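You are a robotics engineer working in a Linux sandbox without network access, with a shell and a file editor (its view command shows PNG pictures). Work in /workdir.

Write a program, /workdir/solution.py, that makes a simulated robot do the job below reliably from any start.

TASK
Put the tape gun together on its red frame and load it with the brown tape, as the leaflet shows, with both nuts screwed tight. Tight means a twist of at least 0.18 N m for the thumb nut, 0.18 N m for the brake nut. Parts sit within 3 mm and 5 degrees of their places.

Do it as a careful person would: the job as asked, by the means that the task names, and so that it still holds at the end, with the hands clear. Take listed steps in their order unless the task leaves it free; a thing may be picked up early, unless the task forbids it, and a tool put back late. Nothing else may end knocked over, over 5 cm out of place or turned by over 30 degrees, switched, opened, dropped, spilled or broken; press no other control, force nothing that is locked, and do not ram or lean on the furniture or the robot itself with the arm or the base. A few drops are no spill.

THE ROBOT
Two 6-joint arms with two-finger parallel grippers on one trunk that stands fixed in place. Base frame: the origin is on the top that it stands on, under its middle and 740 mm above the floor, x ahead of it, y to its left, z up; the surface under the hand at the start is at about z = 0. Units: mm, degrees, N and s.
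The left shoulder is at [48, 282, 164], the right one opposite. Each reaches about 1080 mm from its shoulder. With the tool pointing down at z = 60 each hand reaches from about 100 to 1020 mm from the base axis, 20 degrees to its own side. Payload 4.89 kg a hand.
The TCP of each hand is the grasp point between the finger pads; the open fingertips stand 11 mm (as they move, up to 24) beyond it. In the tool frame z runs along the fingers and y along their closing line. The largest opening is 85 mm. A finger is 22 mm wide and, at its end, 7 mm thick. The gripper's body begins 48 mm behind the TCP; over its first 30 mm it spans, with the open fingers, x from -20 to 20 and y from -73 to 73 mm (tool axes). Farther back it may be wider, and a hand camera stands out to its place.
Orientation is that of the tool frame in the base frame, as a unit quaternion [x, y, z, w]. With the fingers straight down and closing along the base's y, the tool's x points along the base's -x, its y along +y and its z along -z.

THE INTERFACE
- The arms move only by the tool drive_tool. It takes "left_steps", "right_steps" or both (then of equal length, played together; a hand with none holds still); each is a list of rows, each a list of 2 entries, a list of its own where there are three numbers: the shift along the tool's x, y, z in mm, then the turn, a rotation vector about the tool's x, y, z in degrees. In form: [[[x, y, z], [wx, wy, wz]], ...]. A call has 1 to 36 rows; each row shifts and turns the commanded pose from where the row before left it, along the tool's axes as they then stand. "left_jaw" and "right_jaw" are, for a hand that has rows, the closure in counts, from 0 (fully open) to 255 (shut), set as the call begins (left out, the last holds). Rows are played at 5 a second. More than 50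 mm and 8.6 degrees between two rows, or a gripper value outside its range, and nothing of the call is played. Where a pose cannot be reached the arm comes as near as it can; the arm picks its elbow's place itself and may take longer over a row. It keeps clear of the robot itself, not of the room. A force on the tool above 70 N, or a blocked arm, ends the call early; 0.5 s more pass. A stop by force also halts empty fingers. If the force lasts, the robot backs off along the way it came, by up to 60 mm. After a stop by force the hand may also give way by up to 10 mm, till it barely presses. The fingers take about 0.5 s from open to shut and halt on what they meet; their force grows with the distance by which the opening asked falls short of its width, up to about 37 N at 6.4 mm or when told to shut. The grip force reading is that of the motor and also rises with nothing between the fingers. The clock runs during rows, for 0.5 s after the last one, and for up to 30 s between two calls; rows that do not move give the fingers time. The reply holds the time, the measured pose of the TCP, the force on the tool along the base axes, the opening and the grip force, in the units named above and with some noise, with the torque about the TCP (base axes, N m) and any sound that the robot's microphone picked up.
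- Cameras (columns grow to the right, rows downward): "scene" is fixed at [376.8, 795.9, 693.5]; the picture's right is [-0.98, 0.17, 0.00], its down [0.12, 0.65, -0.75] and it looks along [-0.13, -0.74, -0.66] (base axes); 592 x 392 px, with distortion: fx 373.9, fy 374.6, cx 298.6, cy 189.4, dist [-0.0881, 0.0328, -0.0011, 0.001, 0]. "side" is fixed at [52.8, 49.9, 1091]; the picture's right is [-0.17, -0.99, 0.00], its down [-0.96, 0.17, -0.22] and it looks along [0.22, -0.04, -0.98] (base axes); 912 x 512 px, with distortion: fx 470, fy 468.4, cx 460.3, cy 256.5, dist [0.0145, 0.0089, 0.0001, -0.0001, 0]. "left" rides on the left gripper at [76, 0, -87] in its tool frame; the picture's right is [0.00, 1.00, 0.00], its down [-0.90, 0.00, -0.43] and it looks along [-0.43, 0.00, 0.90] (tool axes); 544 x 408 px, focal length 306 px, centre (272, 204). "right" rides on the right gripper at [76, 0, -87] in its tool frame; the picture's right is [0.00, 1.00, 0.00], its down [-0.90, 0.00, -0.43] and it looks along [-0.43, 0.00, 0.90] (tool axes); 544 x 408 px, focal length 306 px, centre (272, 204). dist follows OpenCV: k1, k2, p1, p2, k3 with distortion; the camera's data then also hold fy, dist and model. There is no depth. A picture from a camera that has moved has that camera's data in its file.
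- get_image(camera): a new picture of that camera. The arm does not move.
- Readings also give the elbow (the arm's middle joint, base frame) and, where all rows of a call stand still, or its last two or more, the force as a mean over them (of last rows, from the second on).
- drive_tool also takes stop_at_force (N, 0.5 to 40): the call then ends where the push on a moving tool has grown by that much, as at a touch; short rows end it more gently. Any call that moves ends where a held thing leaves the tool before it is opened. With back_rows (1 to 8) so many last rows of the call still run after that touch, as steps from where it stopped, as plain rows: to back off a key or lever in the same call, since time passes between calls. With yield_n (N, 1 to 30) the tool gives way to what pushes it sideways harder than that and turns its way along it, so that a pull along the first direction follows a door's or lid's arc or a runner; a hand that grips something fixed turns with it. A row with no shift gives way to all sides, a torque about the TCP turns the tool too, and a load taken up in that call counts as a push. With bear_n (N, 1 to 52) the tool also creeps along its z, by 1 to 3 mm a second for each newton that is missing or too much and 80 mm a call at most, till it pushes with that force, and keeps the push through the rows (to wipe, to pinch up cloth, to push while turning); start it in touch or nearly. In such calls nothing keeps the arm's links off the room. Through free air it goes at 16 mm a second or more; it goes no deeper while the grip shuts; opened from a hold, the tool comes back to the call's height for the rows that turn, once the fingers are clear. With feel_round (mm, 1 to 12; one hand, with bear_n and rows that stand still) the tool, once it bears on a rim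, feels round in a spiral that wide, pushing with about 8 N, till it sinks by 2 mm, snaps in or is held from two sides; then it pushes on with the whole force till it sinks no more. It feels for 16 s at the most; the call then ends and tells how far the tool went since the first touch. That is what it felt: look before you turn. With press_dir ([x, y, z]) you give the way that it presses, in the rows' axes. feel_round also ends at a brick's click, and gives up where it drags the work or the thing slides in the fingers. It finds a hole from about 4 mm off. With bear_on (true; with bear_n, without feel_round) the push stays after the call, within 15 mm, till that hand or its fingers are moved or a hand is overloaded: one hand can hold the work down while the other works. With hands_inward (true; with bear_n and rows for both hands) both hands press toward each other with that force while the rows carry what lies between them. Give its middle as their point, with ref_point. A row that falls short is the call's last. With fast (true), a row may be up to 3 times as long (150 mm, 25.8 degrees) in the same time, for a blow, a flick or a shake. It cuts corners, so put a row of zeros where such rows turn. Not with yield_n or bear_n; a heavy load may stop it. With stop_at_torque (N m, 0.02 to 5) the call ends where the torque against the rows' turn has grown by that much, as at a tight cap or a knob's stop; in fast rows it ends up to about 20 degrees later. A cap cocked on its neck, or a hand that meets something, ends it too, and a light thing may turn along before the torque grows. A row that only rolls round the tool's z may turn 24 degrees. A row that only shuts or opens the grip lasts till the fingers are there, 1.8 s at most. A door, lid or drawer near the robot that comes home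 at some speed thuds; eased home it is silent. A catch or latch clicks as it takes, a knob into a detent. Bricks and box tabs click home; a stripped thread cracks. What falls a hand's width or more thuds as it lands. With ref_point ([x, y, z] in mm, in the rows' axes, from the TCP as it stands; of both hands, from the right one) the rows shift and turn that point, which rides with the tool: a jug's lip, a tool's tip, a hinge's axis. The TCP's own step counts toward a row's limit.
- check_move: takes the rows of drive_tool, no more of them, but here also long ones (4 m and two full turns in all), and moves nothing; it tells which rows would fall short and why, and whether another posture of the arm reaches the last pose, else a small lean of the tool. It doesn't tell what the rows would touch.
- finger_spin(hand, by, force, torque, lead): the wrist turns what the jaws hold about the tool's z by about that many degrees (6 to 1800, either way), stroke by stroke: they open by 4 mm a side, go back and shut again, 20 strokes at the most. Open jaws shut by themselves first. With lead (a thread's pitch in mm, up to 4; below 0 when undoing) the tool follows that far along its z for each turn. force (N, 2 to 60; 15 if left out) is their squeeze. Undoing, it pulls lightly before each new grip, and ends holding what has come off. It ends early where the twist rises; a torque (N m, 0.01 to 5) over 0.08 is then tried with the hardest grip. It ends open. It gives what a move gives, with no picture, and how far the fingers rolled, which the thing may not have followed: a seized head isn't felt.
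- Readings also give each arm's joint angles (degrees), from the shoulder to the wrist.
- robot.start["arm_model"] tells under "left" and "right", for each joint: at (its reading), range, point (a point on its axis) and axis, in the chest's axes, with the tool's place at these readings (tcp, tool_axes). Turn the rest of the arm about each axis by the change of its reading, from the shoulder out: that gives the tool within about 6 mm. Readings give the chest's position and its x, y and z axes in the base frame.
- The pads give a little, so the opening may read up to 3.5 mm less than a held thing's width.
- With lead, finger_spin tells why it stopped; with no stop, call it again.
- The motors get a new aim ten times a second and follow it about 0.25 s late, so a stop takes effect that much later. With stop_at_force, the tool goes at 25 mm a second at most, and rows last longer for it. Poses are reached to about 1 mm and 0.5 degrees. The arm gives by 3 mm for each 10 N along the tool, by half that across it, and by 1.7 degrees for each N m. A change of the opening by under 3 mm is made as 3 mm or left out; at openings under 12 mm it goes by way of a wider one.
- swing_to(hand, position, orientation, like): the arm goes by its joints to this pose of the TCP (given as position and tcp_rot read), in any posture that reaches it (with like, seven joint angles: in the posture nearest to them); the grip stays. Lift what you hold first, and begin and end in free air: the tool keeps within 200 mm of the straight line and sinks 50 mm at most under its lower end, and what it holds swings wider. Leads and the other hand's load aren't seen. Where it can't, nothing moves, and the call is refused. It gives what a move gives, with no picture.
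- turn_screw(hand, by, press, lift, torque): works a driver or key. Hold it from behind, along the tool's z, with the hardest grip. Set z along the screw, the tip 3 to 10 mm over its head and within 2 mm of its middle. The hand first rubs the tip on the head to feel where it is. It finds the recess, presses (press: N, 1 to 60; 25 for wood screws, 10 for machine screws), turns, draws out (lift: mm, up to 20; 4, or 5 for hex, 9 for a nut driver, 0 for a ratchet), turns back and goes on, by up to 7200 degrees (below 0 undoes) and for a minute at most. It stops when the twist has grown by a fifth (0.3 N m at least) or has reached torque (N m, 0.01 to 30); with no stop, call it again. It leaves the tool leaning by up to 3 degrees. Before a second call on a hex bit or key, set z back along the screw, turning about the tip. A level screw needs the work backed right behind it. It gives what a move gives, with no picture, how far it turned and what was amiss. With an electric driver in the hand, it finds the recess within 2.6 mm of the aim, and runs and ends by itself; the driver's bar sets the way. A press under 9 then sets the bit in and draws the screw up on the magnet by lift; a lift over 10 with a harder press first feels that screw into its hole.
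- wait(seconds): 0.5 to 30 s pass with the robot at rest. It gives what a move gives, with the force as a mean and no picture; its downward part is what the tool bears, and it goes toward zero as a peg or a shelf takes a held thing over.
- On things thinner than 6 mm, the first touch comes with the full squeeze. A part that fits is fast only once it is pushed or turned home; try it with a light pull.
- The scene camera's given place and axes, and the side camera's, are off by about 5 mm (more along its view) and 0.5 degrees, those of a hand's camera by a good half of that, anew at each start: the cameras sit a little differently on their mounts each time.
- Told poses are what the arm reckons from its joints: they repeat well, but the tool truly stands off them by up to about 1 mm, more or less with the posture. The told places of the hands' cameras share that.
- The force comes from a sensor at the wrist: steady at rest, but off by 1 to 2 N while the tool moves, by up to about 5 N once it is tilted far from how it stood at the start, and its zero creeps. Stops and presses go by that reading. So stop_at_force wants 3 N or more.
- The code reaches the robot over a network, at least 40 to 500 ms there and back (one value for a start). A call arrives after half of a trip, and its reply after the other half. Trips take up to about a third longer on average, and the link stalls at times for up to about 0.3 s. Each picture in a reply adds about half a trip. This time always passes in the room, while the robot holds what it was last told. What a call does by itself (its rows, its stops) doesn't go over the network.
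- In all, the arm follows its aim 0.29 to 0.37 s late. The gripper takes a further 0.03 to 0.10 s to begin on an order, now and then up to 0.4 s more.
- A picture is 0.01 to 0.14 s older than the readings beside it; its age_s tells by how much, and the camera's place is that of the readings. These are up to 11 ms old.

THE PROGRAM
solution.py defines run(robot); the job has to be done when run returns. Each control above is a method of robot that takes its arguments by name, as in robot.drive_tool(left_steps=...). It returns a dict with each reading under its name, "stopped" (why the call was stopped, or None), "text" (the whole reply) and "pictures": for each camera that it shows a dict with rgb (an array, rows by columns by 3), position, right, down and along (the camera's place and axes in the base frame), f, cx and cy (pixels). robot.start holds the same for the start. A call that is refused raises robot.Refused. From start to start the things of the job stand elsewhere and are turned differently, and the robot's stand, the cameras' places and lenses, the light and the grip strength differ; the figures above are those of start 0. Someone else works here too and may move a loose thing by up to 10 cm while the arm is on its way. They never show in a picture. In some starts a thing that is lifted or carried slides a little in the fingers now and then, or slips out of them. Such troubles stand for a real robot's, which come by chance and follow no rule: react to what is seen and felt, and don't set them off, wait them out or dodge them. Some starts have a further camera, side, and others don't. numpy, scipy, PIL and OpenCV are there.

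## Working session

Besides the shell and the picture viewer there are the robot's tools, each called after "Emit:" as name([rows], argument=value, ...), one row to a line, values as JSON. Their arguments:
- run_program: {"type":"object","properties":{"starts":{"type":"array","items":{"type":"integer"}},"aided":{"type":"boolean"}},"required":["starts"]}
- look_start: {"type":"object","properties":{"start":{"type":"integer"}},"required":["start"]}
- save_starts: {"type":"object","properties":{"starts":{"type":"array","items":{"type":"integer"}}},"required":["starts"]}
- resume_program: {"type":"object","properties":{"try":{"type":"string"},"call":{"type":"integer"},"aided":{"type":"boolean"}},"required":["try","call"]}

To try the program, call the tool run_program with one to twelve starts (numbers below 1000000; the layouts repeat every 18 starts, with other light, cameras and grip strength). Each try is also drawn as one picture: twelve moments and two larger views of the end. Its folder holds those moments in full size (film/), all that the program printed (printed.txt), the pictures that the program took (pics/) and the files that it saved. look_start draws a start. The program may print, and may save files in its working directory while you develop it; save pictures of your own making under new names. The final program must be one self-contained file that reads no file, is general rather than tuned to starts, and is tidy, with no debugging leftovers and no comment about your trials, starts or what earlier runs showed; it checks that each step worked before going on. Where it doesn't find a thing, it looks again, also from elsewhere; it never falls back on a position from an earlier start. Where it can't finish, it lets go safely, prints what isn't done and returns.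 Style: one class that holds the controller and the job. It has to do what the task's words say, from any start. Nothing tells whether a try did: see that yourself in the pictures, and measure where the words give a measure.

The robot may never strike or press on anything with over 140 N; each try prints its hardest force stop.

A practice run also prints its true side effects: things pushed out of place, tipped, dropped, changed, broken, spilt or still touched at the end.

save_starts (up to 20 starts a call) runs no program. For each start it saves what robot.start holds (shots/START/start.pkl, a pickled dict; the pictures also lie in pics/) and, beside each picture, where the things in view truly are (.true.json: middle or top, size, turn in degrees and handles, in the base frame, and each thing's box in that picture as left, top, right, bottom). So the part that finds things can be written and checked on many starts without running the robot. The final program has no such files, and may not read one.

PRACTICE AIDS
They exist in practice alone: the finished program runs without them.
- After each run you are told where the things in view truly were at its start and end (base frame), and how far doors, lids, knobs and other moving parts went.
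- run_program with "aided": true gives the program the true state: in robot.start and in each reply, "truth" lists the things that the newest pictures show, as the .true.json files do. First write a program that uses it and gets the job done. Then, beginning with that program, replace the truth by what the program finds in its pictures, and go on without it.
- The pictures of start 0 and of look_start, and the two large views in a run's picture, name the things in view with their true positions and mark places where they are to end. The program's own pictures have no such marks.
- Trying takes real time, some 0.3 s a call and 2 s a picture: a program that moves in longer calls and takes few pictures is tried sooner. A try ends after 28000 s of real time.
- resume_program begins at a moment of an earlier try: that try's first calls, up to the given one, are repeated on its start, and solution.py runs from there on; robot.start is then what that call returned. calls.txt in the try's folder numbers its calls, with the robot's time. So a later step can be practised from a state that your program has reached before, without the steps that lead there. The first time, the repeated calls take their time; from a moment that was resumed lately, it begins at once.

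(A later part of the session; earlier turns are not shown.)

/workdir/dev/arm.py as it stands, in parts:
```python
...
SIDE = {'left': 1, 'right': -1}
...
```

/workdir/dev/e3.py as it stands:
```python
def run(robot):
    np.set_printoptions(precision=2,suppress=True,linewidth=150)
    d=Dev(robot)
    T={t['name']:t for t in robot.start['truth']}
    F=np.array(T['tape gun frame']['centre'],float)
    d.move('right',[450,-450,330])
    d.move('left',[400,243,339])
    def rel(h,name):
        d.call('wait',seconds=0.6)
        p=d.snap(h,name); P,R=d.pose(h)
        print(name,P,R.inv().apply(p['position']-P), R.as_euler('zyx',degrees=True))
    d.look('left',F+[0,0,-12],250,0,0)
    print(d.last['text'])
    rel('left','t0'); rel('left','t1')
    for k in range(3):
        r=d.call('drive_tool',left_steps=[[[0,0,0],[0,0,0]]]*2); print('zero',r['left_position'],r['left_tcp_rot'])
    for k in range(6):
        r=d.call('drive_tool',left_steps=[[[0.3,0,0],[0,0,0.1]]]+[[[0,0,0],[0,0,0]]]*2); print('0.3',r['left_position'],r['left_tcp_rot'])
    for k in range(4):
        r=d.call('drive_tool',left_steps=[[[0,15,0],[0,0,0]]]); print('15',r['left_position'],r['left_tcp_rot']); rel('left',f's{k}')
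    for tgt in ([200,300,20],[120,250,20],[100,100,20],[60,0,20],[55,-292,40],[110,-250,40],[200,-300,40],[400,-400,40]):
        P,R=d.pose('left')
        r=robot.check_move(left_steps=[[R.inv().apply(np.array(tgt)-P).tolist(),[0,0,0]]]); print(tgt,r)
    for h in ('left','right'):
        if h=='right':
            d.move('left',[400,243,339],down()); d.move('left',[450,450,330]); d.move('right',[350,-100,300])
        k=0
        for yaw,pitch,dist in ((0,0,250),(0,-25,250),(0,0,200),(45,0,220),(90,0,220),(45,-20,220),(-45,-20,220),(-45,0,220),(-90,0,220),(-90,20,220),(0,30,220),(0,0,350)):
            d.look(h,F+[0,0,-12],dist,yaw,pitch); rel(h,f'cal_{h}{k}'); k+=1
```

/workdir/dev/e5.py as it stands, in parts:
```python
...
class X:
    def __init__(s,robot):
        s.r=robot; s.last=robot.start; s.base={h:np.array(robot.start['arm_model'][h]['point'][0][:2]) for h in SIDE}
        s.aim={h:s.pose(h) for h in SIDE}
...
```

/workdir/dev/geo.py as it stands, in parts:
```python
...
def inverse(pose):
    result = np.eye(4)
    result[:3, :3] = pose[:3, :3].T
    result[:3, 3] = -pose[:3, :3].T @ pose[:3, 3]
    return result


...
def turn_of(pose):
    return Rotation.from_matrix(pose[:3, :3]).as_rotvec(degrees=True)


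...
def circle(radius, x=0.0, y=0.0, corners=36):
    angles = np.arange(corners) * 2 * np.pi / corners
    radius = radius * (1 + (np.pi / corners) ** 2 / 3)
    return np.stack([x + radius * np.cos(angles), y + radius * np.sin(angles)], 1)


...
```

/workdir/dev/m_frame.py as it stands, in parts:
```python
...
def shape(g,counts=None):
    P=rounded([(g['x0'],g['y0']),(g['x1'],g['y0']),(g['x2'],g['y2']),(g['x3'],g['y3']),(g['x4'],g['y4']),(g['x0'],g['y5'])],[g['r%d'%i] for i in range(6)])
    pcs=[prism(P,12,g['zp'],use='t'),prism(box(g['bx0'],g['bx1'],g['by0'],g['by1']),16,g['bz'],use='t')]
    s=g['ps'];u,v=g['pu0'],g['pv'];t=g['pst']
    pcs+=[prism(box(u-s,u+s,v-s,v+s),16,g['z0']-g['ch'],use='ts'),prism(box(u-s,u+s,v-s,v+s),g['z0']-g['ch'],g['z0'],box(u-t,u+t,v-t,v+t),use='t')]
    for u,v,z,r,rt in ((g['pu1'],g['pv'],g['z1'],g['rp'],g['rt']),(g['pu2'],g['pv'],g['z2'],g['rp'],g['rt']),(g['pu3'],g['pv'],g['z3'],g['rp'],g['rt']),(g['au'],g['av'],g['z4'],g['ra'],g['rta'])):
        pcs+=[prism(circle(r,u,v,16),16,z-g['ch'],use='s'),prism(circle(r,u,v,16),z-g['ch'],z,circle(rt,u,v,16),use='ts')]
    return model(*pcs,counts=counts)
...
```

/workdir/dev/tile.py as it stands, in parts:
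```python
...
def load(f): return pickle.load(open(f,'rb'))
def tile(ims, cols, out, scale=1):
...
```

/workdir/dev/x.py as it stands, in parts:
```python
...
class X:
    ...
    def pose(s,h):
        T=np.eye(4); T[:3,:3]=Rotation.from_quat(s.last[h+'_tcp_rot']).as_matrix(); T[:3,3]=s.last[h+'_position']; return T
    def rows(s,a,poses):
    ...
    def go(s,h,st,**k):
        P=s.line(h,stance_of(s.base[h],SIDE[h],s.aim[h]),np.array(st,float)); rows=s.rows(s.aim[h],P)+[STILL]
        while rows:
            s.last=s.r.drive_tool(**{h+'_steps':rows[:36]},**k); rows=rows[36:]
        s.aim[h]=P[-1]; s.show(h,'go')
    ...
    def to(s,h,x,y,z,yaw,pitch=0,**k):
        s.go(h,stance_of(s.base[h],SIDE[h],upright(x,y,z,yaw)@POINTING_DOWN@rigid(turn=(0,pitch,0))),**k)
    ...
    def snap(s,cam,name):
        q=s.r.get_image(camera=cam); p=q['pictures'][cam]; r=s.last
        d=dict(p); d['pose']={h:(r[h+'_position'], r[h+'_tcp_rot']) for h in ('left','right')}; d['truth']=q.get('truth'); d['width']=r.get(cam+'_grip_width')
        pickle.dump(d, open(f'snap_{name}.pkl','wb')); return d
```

View /workdir/pics/a.png

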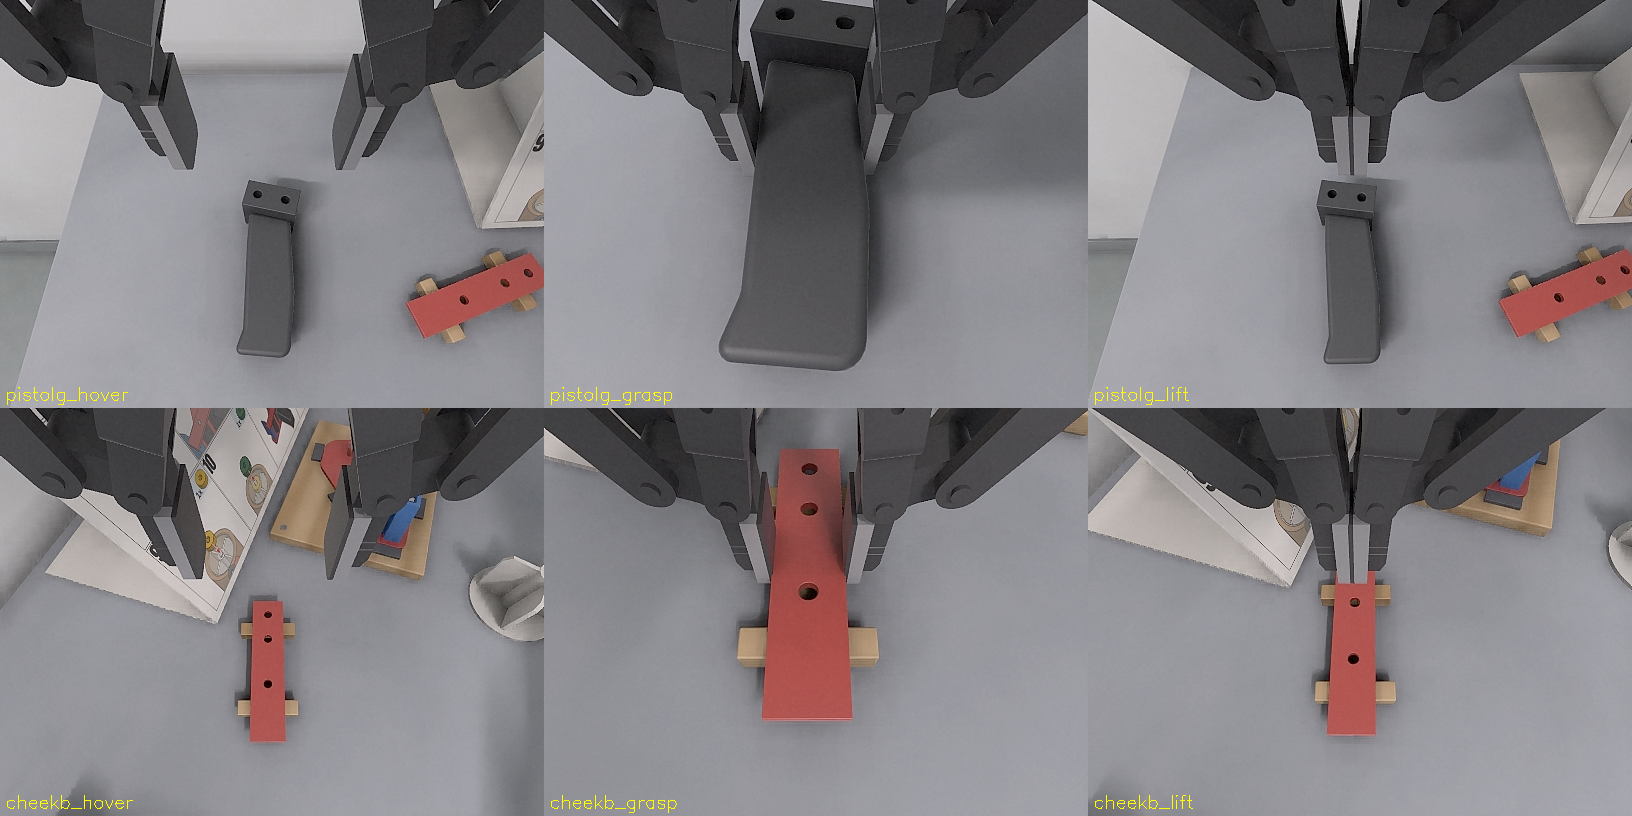

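View /workdir/pics/b.png

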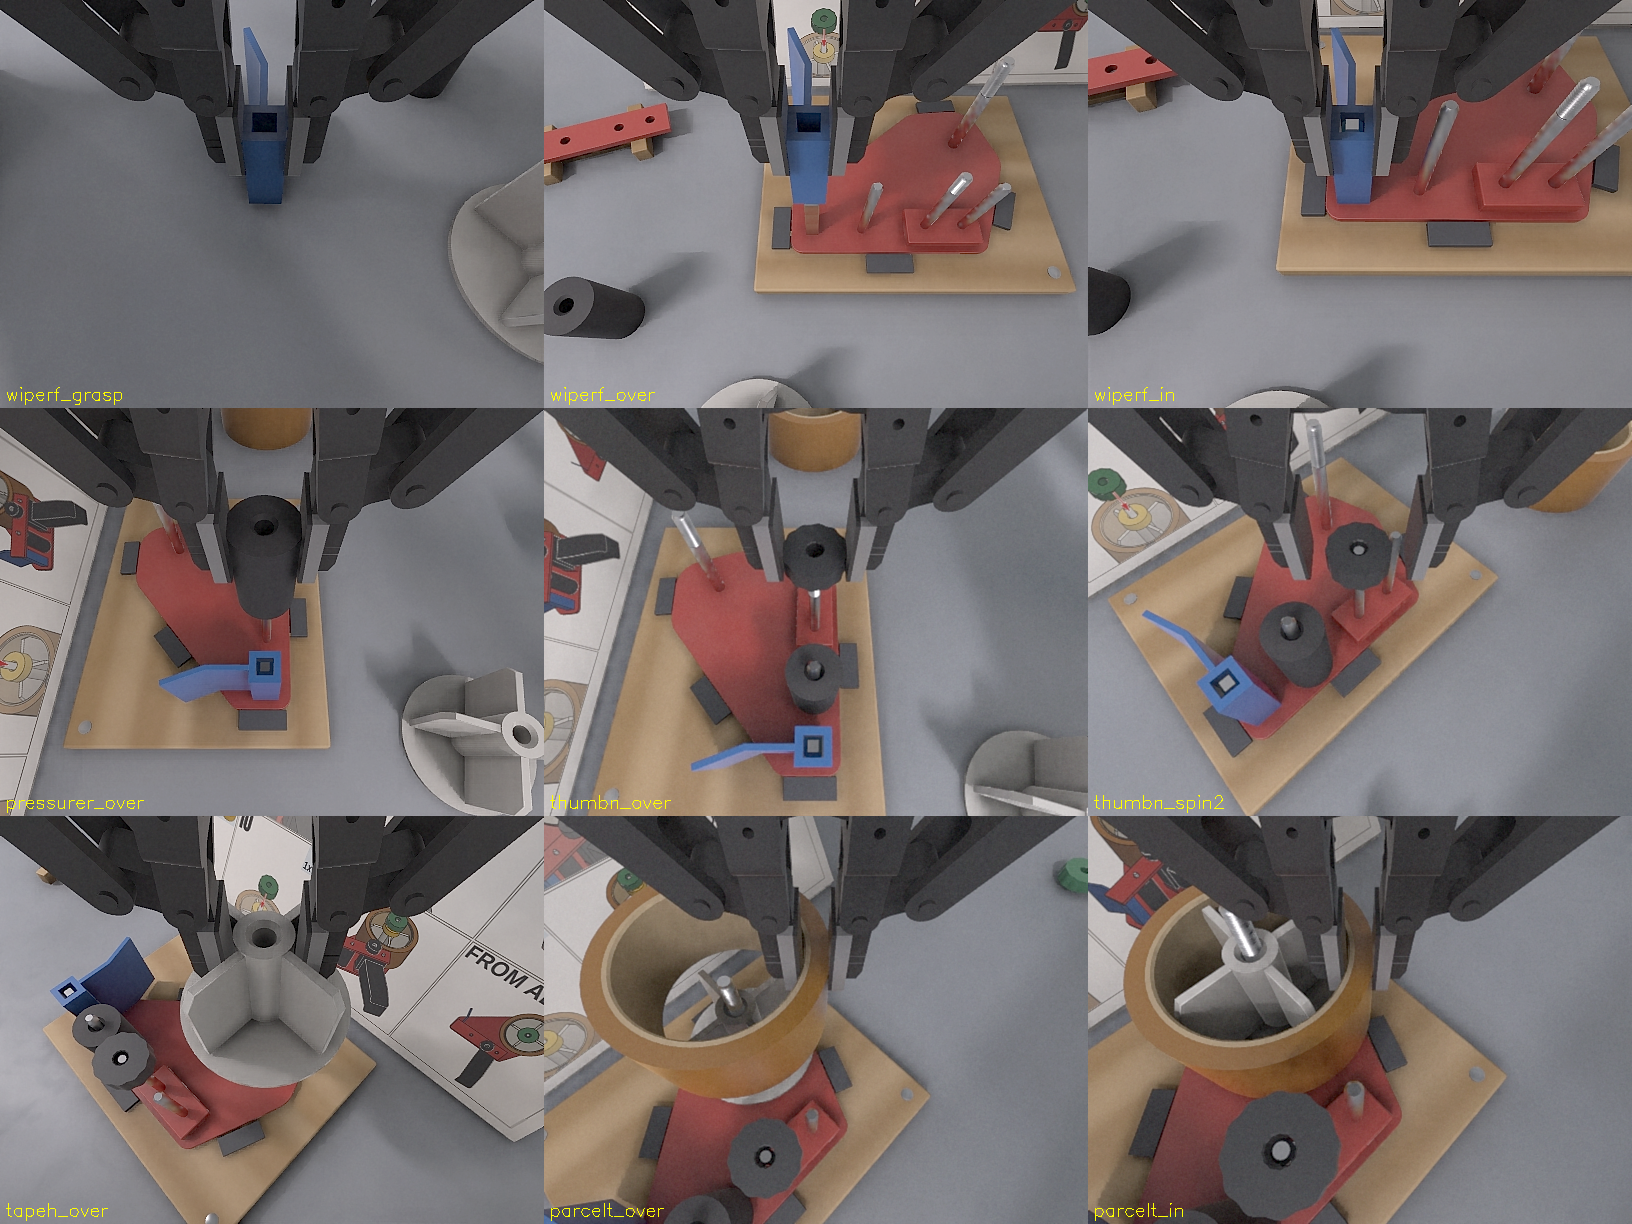

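```bash
cd /workdir && cat > /tmp/a.py <<'E'
import sys; sys.path.insert(0,'dev')
from geo import *; from tile import *
import json
np.set_printoptions(precision=2,suppress=True,linewidth=200)
ims=[]
for k in range(18):
    s=load(f'shots/{k}/start.pkl'); T={}
    for c in s['pictures']:
        d=json.load(open(f'shots/{k}/pics/000_{c}.true.json'))
        for t in (d if isinstance(d,list) else d['things']): T[t['name']]=t
    o=[]
    for h in ('left','right'):
        p=s['pictures'][h]; C=np.eye(4); C[:3,:3]=np.array([p['right'],p['down'],p['along']]).T; C[:3,3]=p['position']
        P=np.eye(4); P[:3,:3]=Rotation.from_quat(s[h+'_tcp_rot']).as_matrix(); P[:3,3]=s[h+'_position']
        M=inverse(P)@C; o.append((M[:3,3],turn_of(M),p['f'],p['cx'],p['cy'],p['rgb'].shape[:2],'dist' in p))
    f=T['tape gun frame']['centre']; l=T.get('leaflet')
    print(k,o[0],o[1][2:],f[:2],l and (np.array(l['centre'][:2])-f[:2],l['yaw'],l['size']), s['chest position'], s['arm_model']['left']['point'][0])
    p=s['pictures'].get('side',s['pictures']['scene'])
    im=(255*(p['rgb']/255.)**.7).astype(np.uint8).copy()
    R=np.array([p['right'],p['down'],p['along']]);K=np.array([[p['f'],0,p['cx']],[0,p.get('fy',p['f']),p['cy']],[0,0,1]])
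    for a,b in (((304,584),(304,-584)),((304,-584),(-450,-584))):
        P=np.linspace([a[0]+f[0],a[1]+f[1],0],[b[0]+f[0],b[1]+f[1],0],40); q=(P-p['position'])@R.T; q=q[q[:,2]>100]
        px=cv2.projectPoints(q,np.zeros(3),np.zeros(3),K,np.array(p.get('dist',[0]*5),float))[0][:,0]
        for x in px:
            if abs(x).max()<2000: cv2.circle(im,(int(x[0]),int(x[1])),2,(255,0,0),-1)
    im=cv2.resize(im,(480,int(480*im.shape[0]/im.shape[1])),interpolation=cv2.INTER_AREA); cv2.putText(im,str(k),(5,20),0,.7,(255,255,0),2); ims.append(im[:320])
tile(ims,4,'pics/a.png')
E
python3 /tmp/a.py
```

```text
0 (array([ 75.3,  -0.3, -86.8]), array([-19.95, -19.96,  88.34]), 306.5, 272.0, 204.0, (408, 544), False) (306.5, 272.0, 204.0, (408, 544), False) [381.0, 2.0] (array([197.,   6.]), -89.0, [420.0, 193.0, 265.0]) [-0.0, -0.1, 164.0] [60.0, 420.0, 0.0]
1 (array([ 76.5,  -0.6, -87. ]), array([-19.97, -20.05,  88.47]), 306.5, 272.0, 204.0, (408, 544), False) (306.5, 272.0, 204.0, (408, 544), False) [431.0, -98.0] (array([199.,  40.]), -88.0, [420.0, 193.0, 265.0]) [0.1, -0.2, 164.0] [60.0, 420.0, 0.0]
2 (array([ 77.4,  -0.3, -87.2]), array([-20.09, -19.98,  88.37]), 306.5, 272.0, 204.0, (408, 544), False) (306.5, 272.0, 204.0, (408, 544), False) [431.0, 52.0] (array([198.,  30.]), -87.0, [420.0, 193.0, 265.0]) [0.0, -0.0, 164.0] [60.0, 420.0, 0.0]
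3 (array([ 77.1,   0.7, -87.2]), array([-19.98, -20.  ,  88.48]), 306.5, 272.0, 204.0, (408, 544), False) (306.5, 272.0, 204.0, (408, 544), False) [431.0, -48.0] (array([201.,  50.]), -90.0, [420.0, 193.0, 265.0]) [-0.1, -0.1, 163.9] [60.0, 420.0, 0.0]
4 (array([ 75.9 ,  -1.05, -86.8 ]), array([-19.89, -19.97,  88.36]), 306.5, 272.0, 204.0, (408, 544), False) (306.5, 272.0, 204.0, (408, 544), False) [381.0, -98.0] (array([195.,  53.]), -90.0, [420.0, 193.0, 265.0]) [-0.0, -0.0, 163.8] [60.0, 420.0, 0.0]
5 (array([ 76.2,   0.8, -86.7]), array([-20.03, -19.94,  88.42]), 306.5, 272.0, 204.0, (408, 544), False) (306.5, 272.0, 204.0, (408, 544), False) [431.0, -48.0] (array([203., 125.]), -92.0, [420.0, 193.0, 265.0]) [0.1, -0.2, 164.1] [60.0, 420.0, 0.0]
6 (array([ 76.1,   0.8, -86.9]), array([-19.99, -19.88,  88.33]), 306.5, 272.0, 204.0, (408, 544), False) (306.5, 272.0, 204.0, (408, 544), False) [281.0, -98.0] (array([197.,  67.]), -89.0, [420.0, 193.0, 265.0]) [0.1, 0.0, 164.2] [60.0, 420.0, 0.0]
7 (array([ 75.3 ,   0.65, -86.8 ]), array([-19.87, -19.92,  88.39]), 306.5, 272.0, 204.0, (408, 544), False) (306.5, 272.0, 204.0, (408, 544), False) [431.0, 2.0] (array([203.,  76.]), -91.0, [420.0, 193.0, 265.0]) [-0.0, 0.0, 163.8] [60.0, 420.0, 0.0]
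8 (array([ 77.1,  -0.3, -86.9]), array([-20.03, -19.98,  88.44]), 306.5, 272.0, 204.0, (408, 544), False) (306.5, 272.0, 204.0, (408, 544), False) [431.0, -98.0] (array([199.,  35.]), -90.0, [420.0, 193.0, 265.0]) [0.1, 0.1, 164.0] [60.0, 420.0, 0.0]
9 (array([ 76.23,  -1.  , -86.95]), array([-19.84, -20.04,  88.52]), 306.5, 272.0, 204.0, (408, 544), False) (306.5, 272.0, 204.0, (408, 544), False) [331.0, -48.0] (array([200.,  59.]), -88.0, [420.0, 193.0, 265.0]) [0.0, -0.0, 164.0] [60.0, 420.0, 0.0]
10 (array([ 75.9 ,   0.95, -86.8 ]), array([-20.03, -19.99,  88.5 ]), 306.5, 272.0, 204.0, (408, 544), False) (306.5, 272.0, 204.0, (408, 544), False) [431.0, -48.0] (array([201.,  50.]), -90.0, [420.0, 193.0, 265.0]) [0.0, -0.1, 164.0] [60.0, 420.0, 0.0]
11 (array([ 76.47,   1.05, -87.25]), array([-20.01, -19.9 ,  88.47]), 306.5, 272.0, 204.0, (408, 544), False) (306.5, 272.0, 204.0, (408, 544), False) [381.0, -48.0] (array([201.,  50.]), -90.0, [420.0, 193.0, 265.0]) [0.0, 0.0, 163.9] [60.0, 420.0, 0.0]
12 (array([ 76.2,   0.9, -86.7]), array([-20.03, -20.02,  88.29]), 306.5, 272.0, 204.0, (408, 544), False) (306.5, 272.0, 204.0, (408, 544), False) [431.0, 2.0] (array([209., 111.]), -89.0, [420.0, 193.0, 265.0]) [-0.0, 0.2, 163.8] [60.0, 420.0, 0.0]
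13 (array([ 76.8,  -0.8, -86.7]), array([-20.05, -20.  ,  88.3 ]), 306.5, 272.0, 204.0, (408, 544), False) (306.5, 272.0, 204.0, (408, 544), False) [381.0, -48.0] (array([202., 129.]), -91.0, [420.0, 193.0, 265.0]) [0.1, -0.1, 163.9] [60.0, 420.0, 0.0]
14 (array([ 77. ,  -0.8, -86.9]), array([-20.01, -20.11,  88.23]), 306.5, 272.0, 204.0, (408, 544), False) (306.5, 272.0, 204.0, (408, 544), False) [431.0, 2.0] (array([203.,  39.]), -87.0, [420.0, 193.0, 265.0]) [-0.1, -0.2, 164.0] [60.0, 420.0, 0.0]
15 (array([ 76.87,   1.3 , -86.75]), array([-20.  , -19.99,  88.32]), 306.5, 272.0, 204.0, (408, 544), False) (306.5, 272.0, 204.0, (408, 544), False) [431.0, -48.0] (array([206.,  42.]), -91.0, [420.0, 193.0, 265.0]) [0.2, -0.1, 164.0] [60.0, 420.0, 0.0]Traceback (most recent call last):
  File "/tmp/a.py", line 16, in <module>
    f=T['tape gun frame']['centre']; l=T.get('leaflet')
      ~^^^^^^^^^^^^^^^^^^
KeyError: 'tape gun frame'
```

View /workdir/pics/a.png

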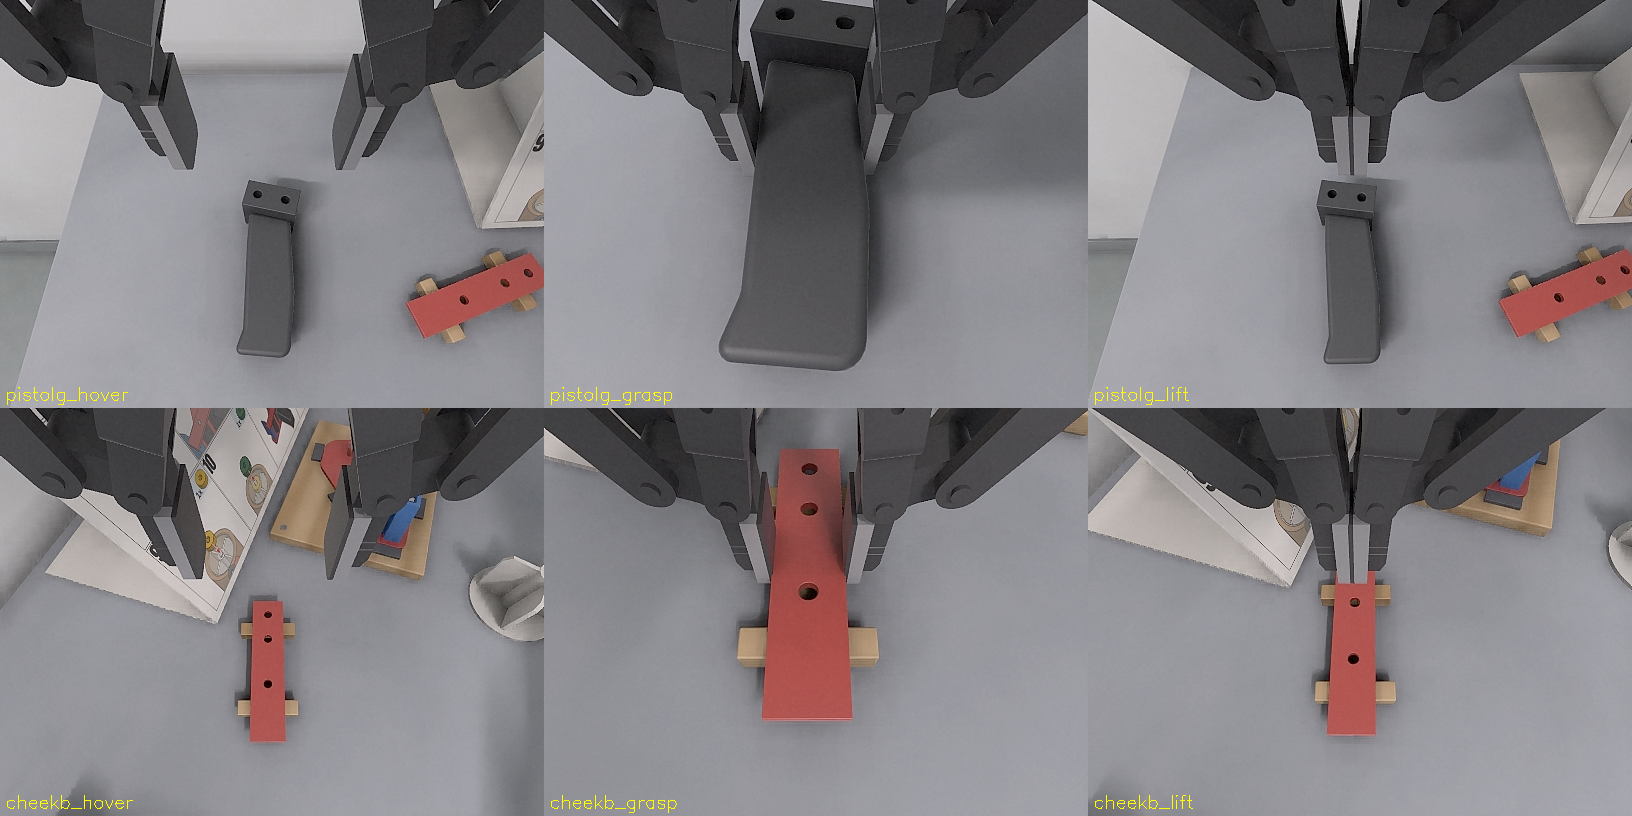

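```bash
cd /workdir && cat > dev/e7.py <<'E'
def run(robot):
    x=X(robot)
    x.go('right',[0,330,450,0,0]); x.go('left',[0,330,450,0,0])
    for h in SIDE:
        s=SIDE[h]
        for k,(X_,Y,Z,yaw,p) in enumerate([(390,270,450,0,0),(430,270,450,0,25),(400,60,450,0,15)]):
            x.to(h,X_,s*Y,Z,yaw,p); x.last=robot.wait(seconds=.5); x.snap(h,f'{h}{k}')
        x.go(h,[0,330,450,0,0])
E
cat dev/geo.py dev/arm.py dev/x.py dev/e7.py > solution.py
```

```text
(no output)
```

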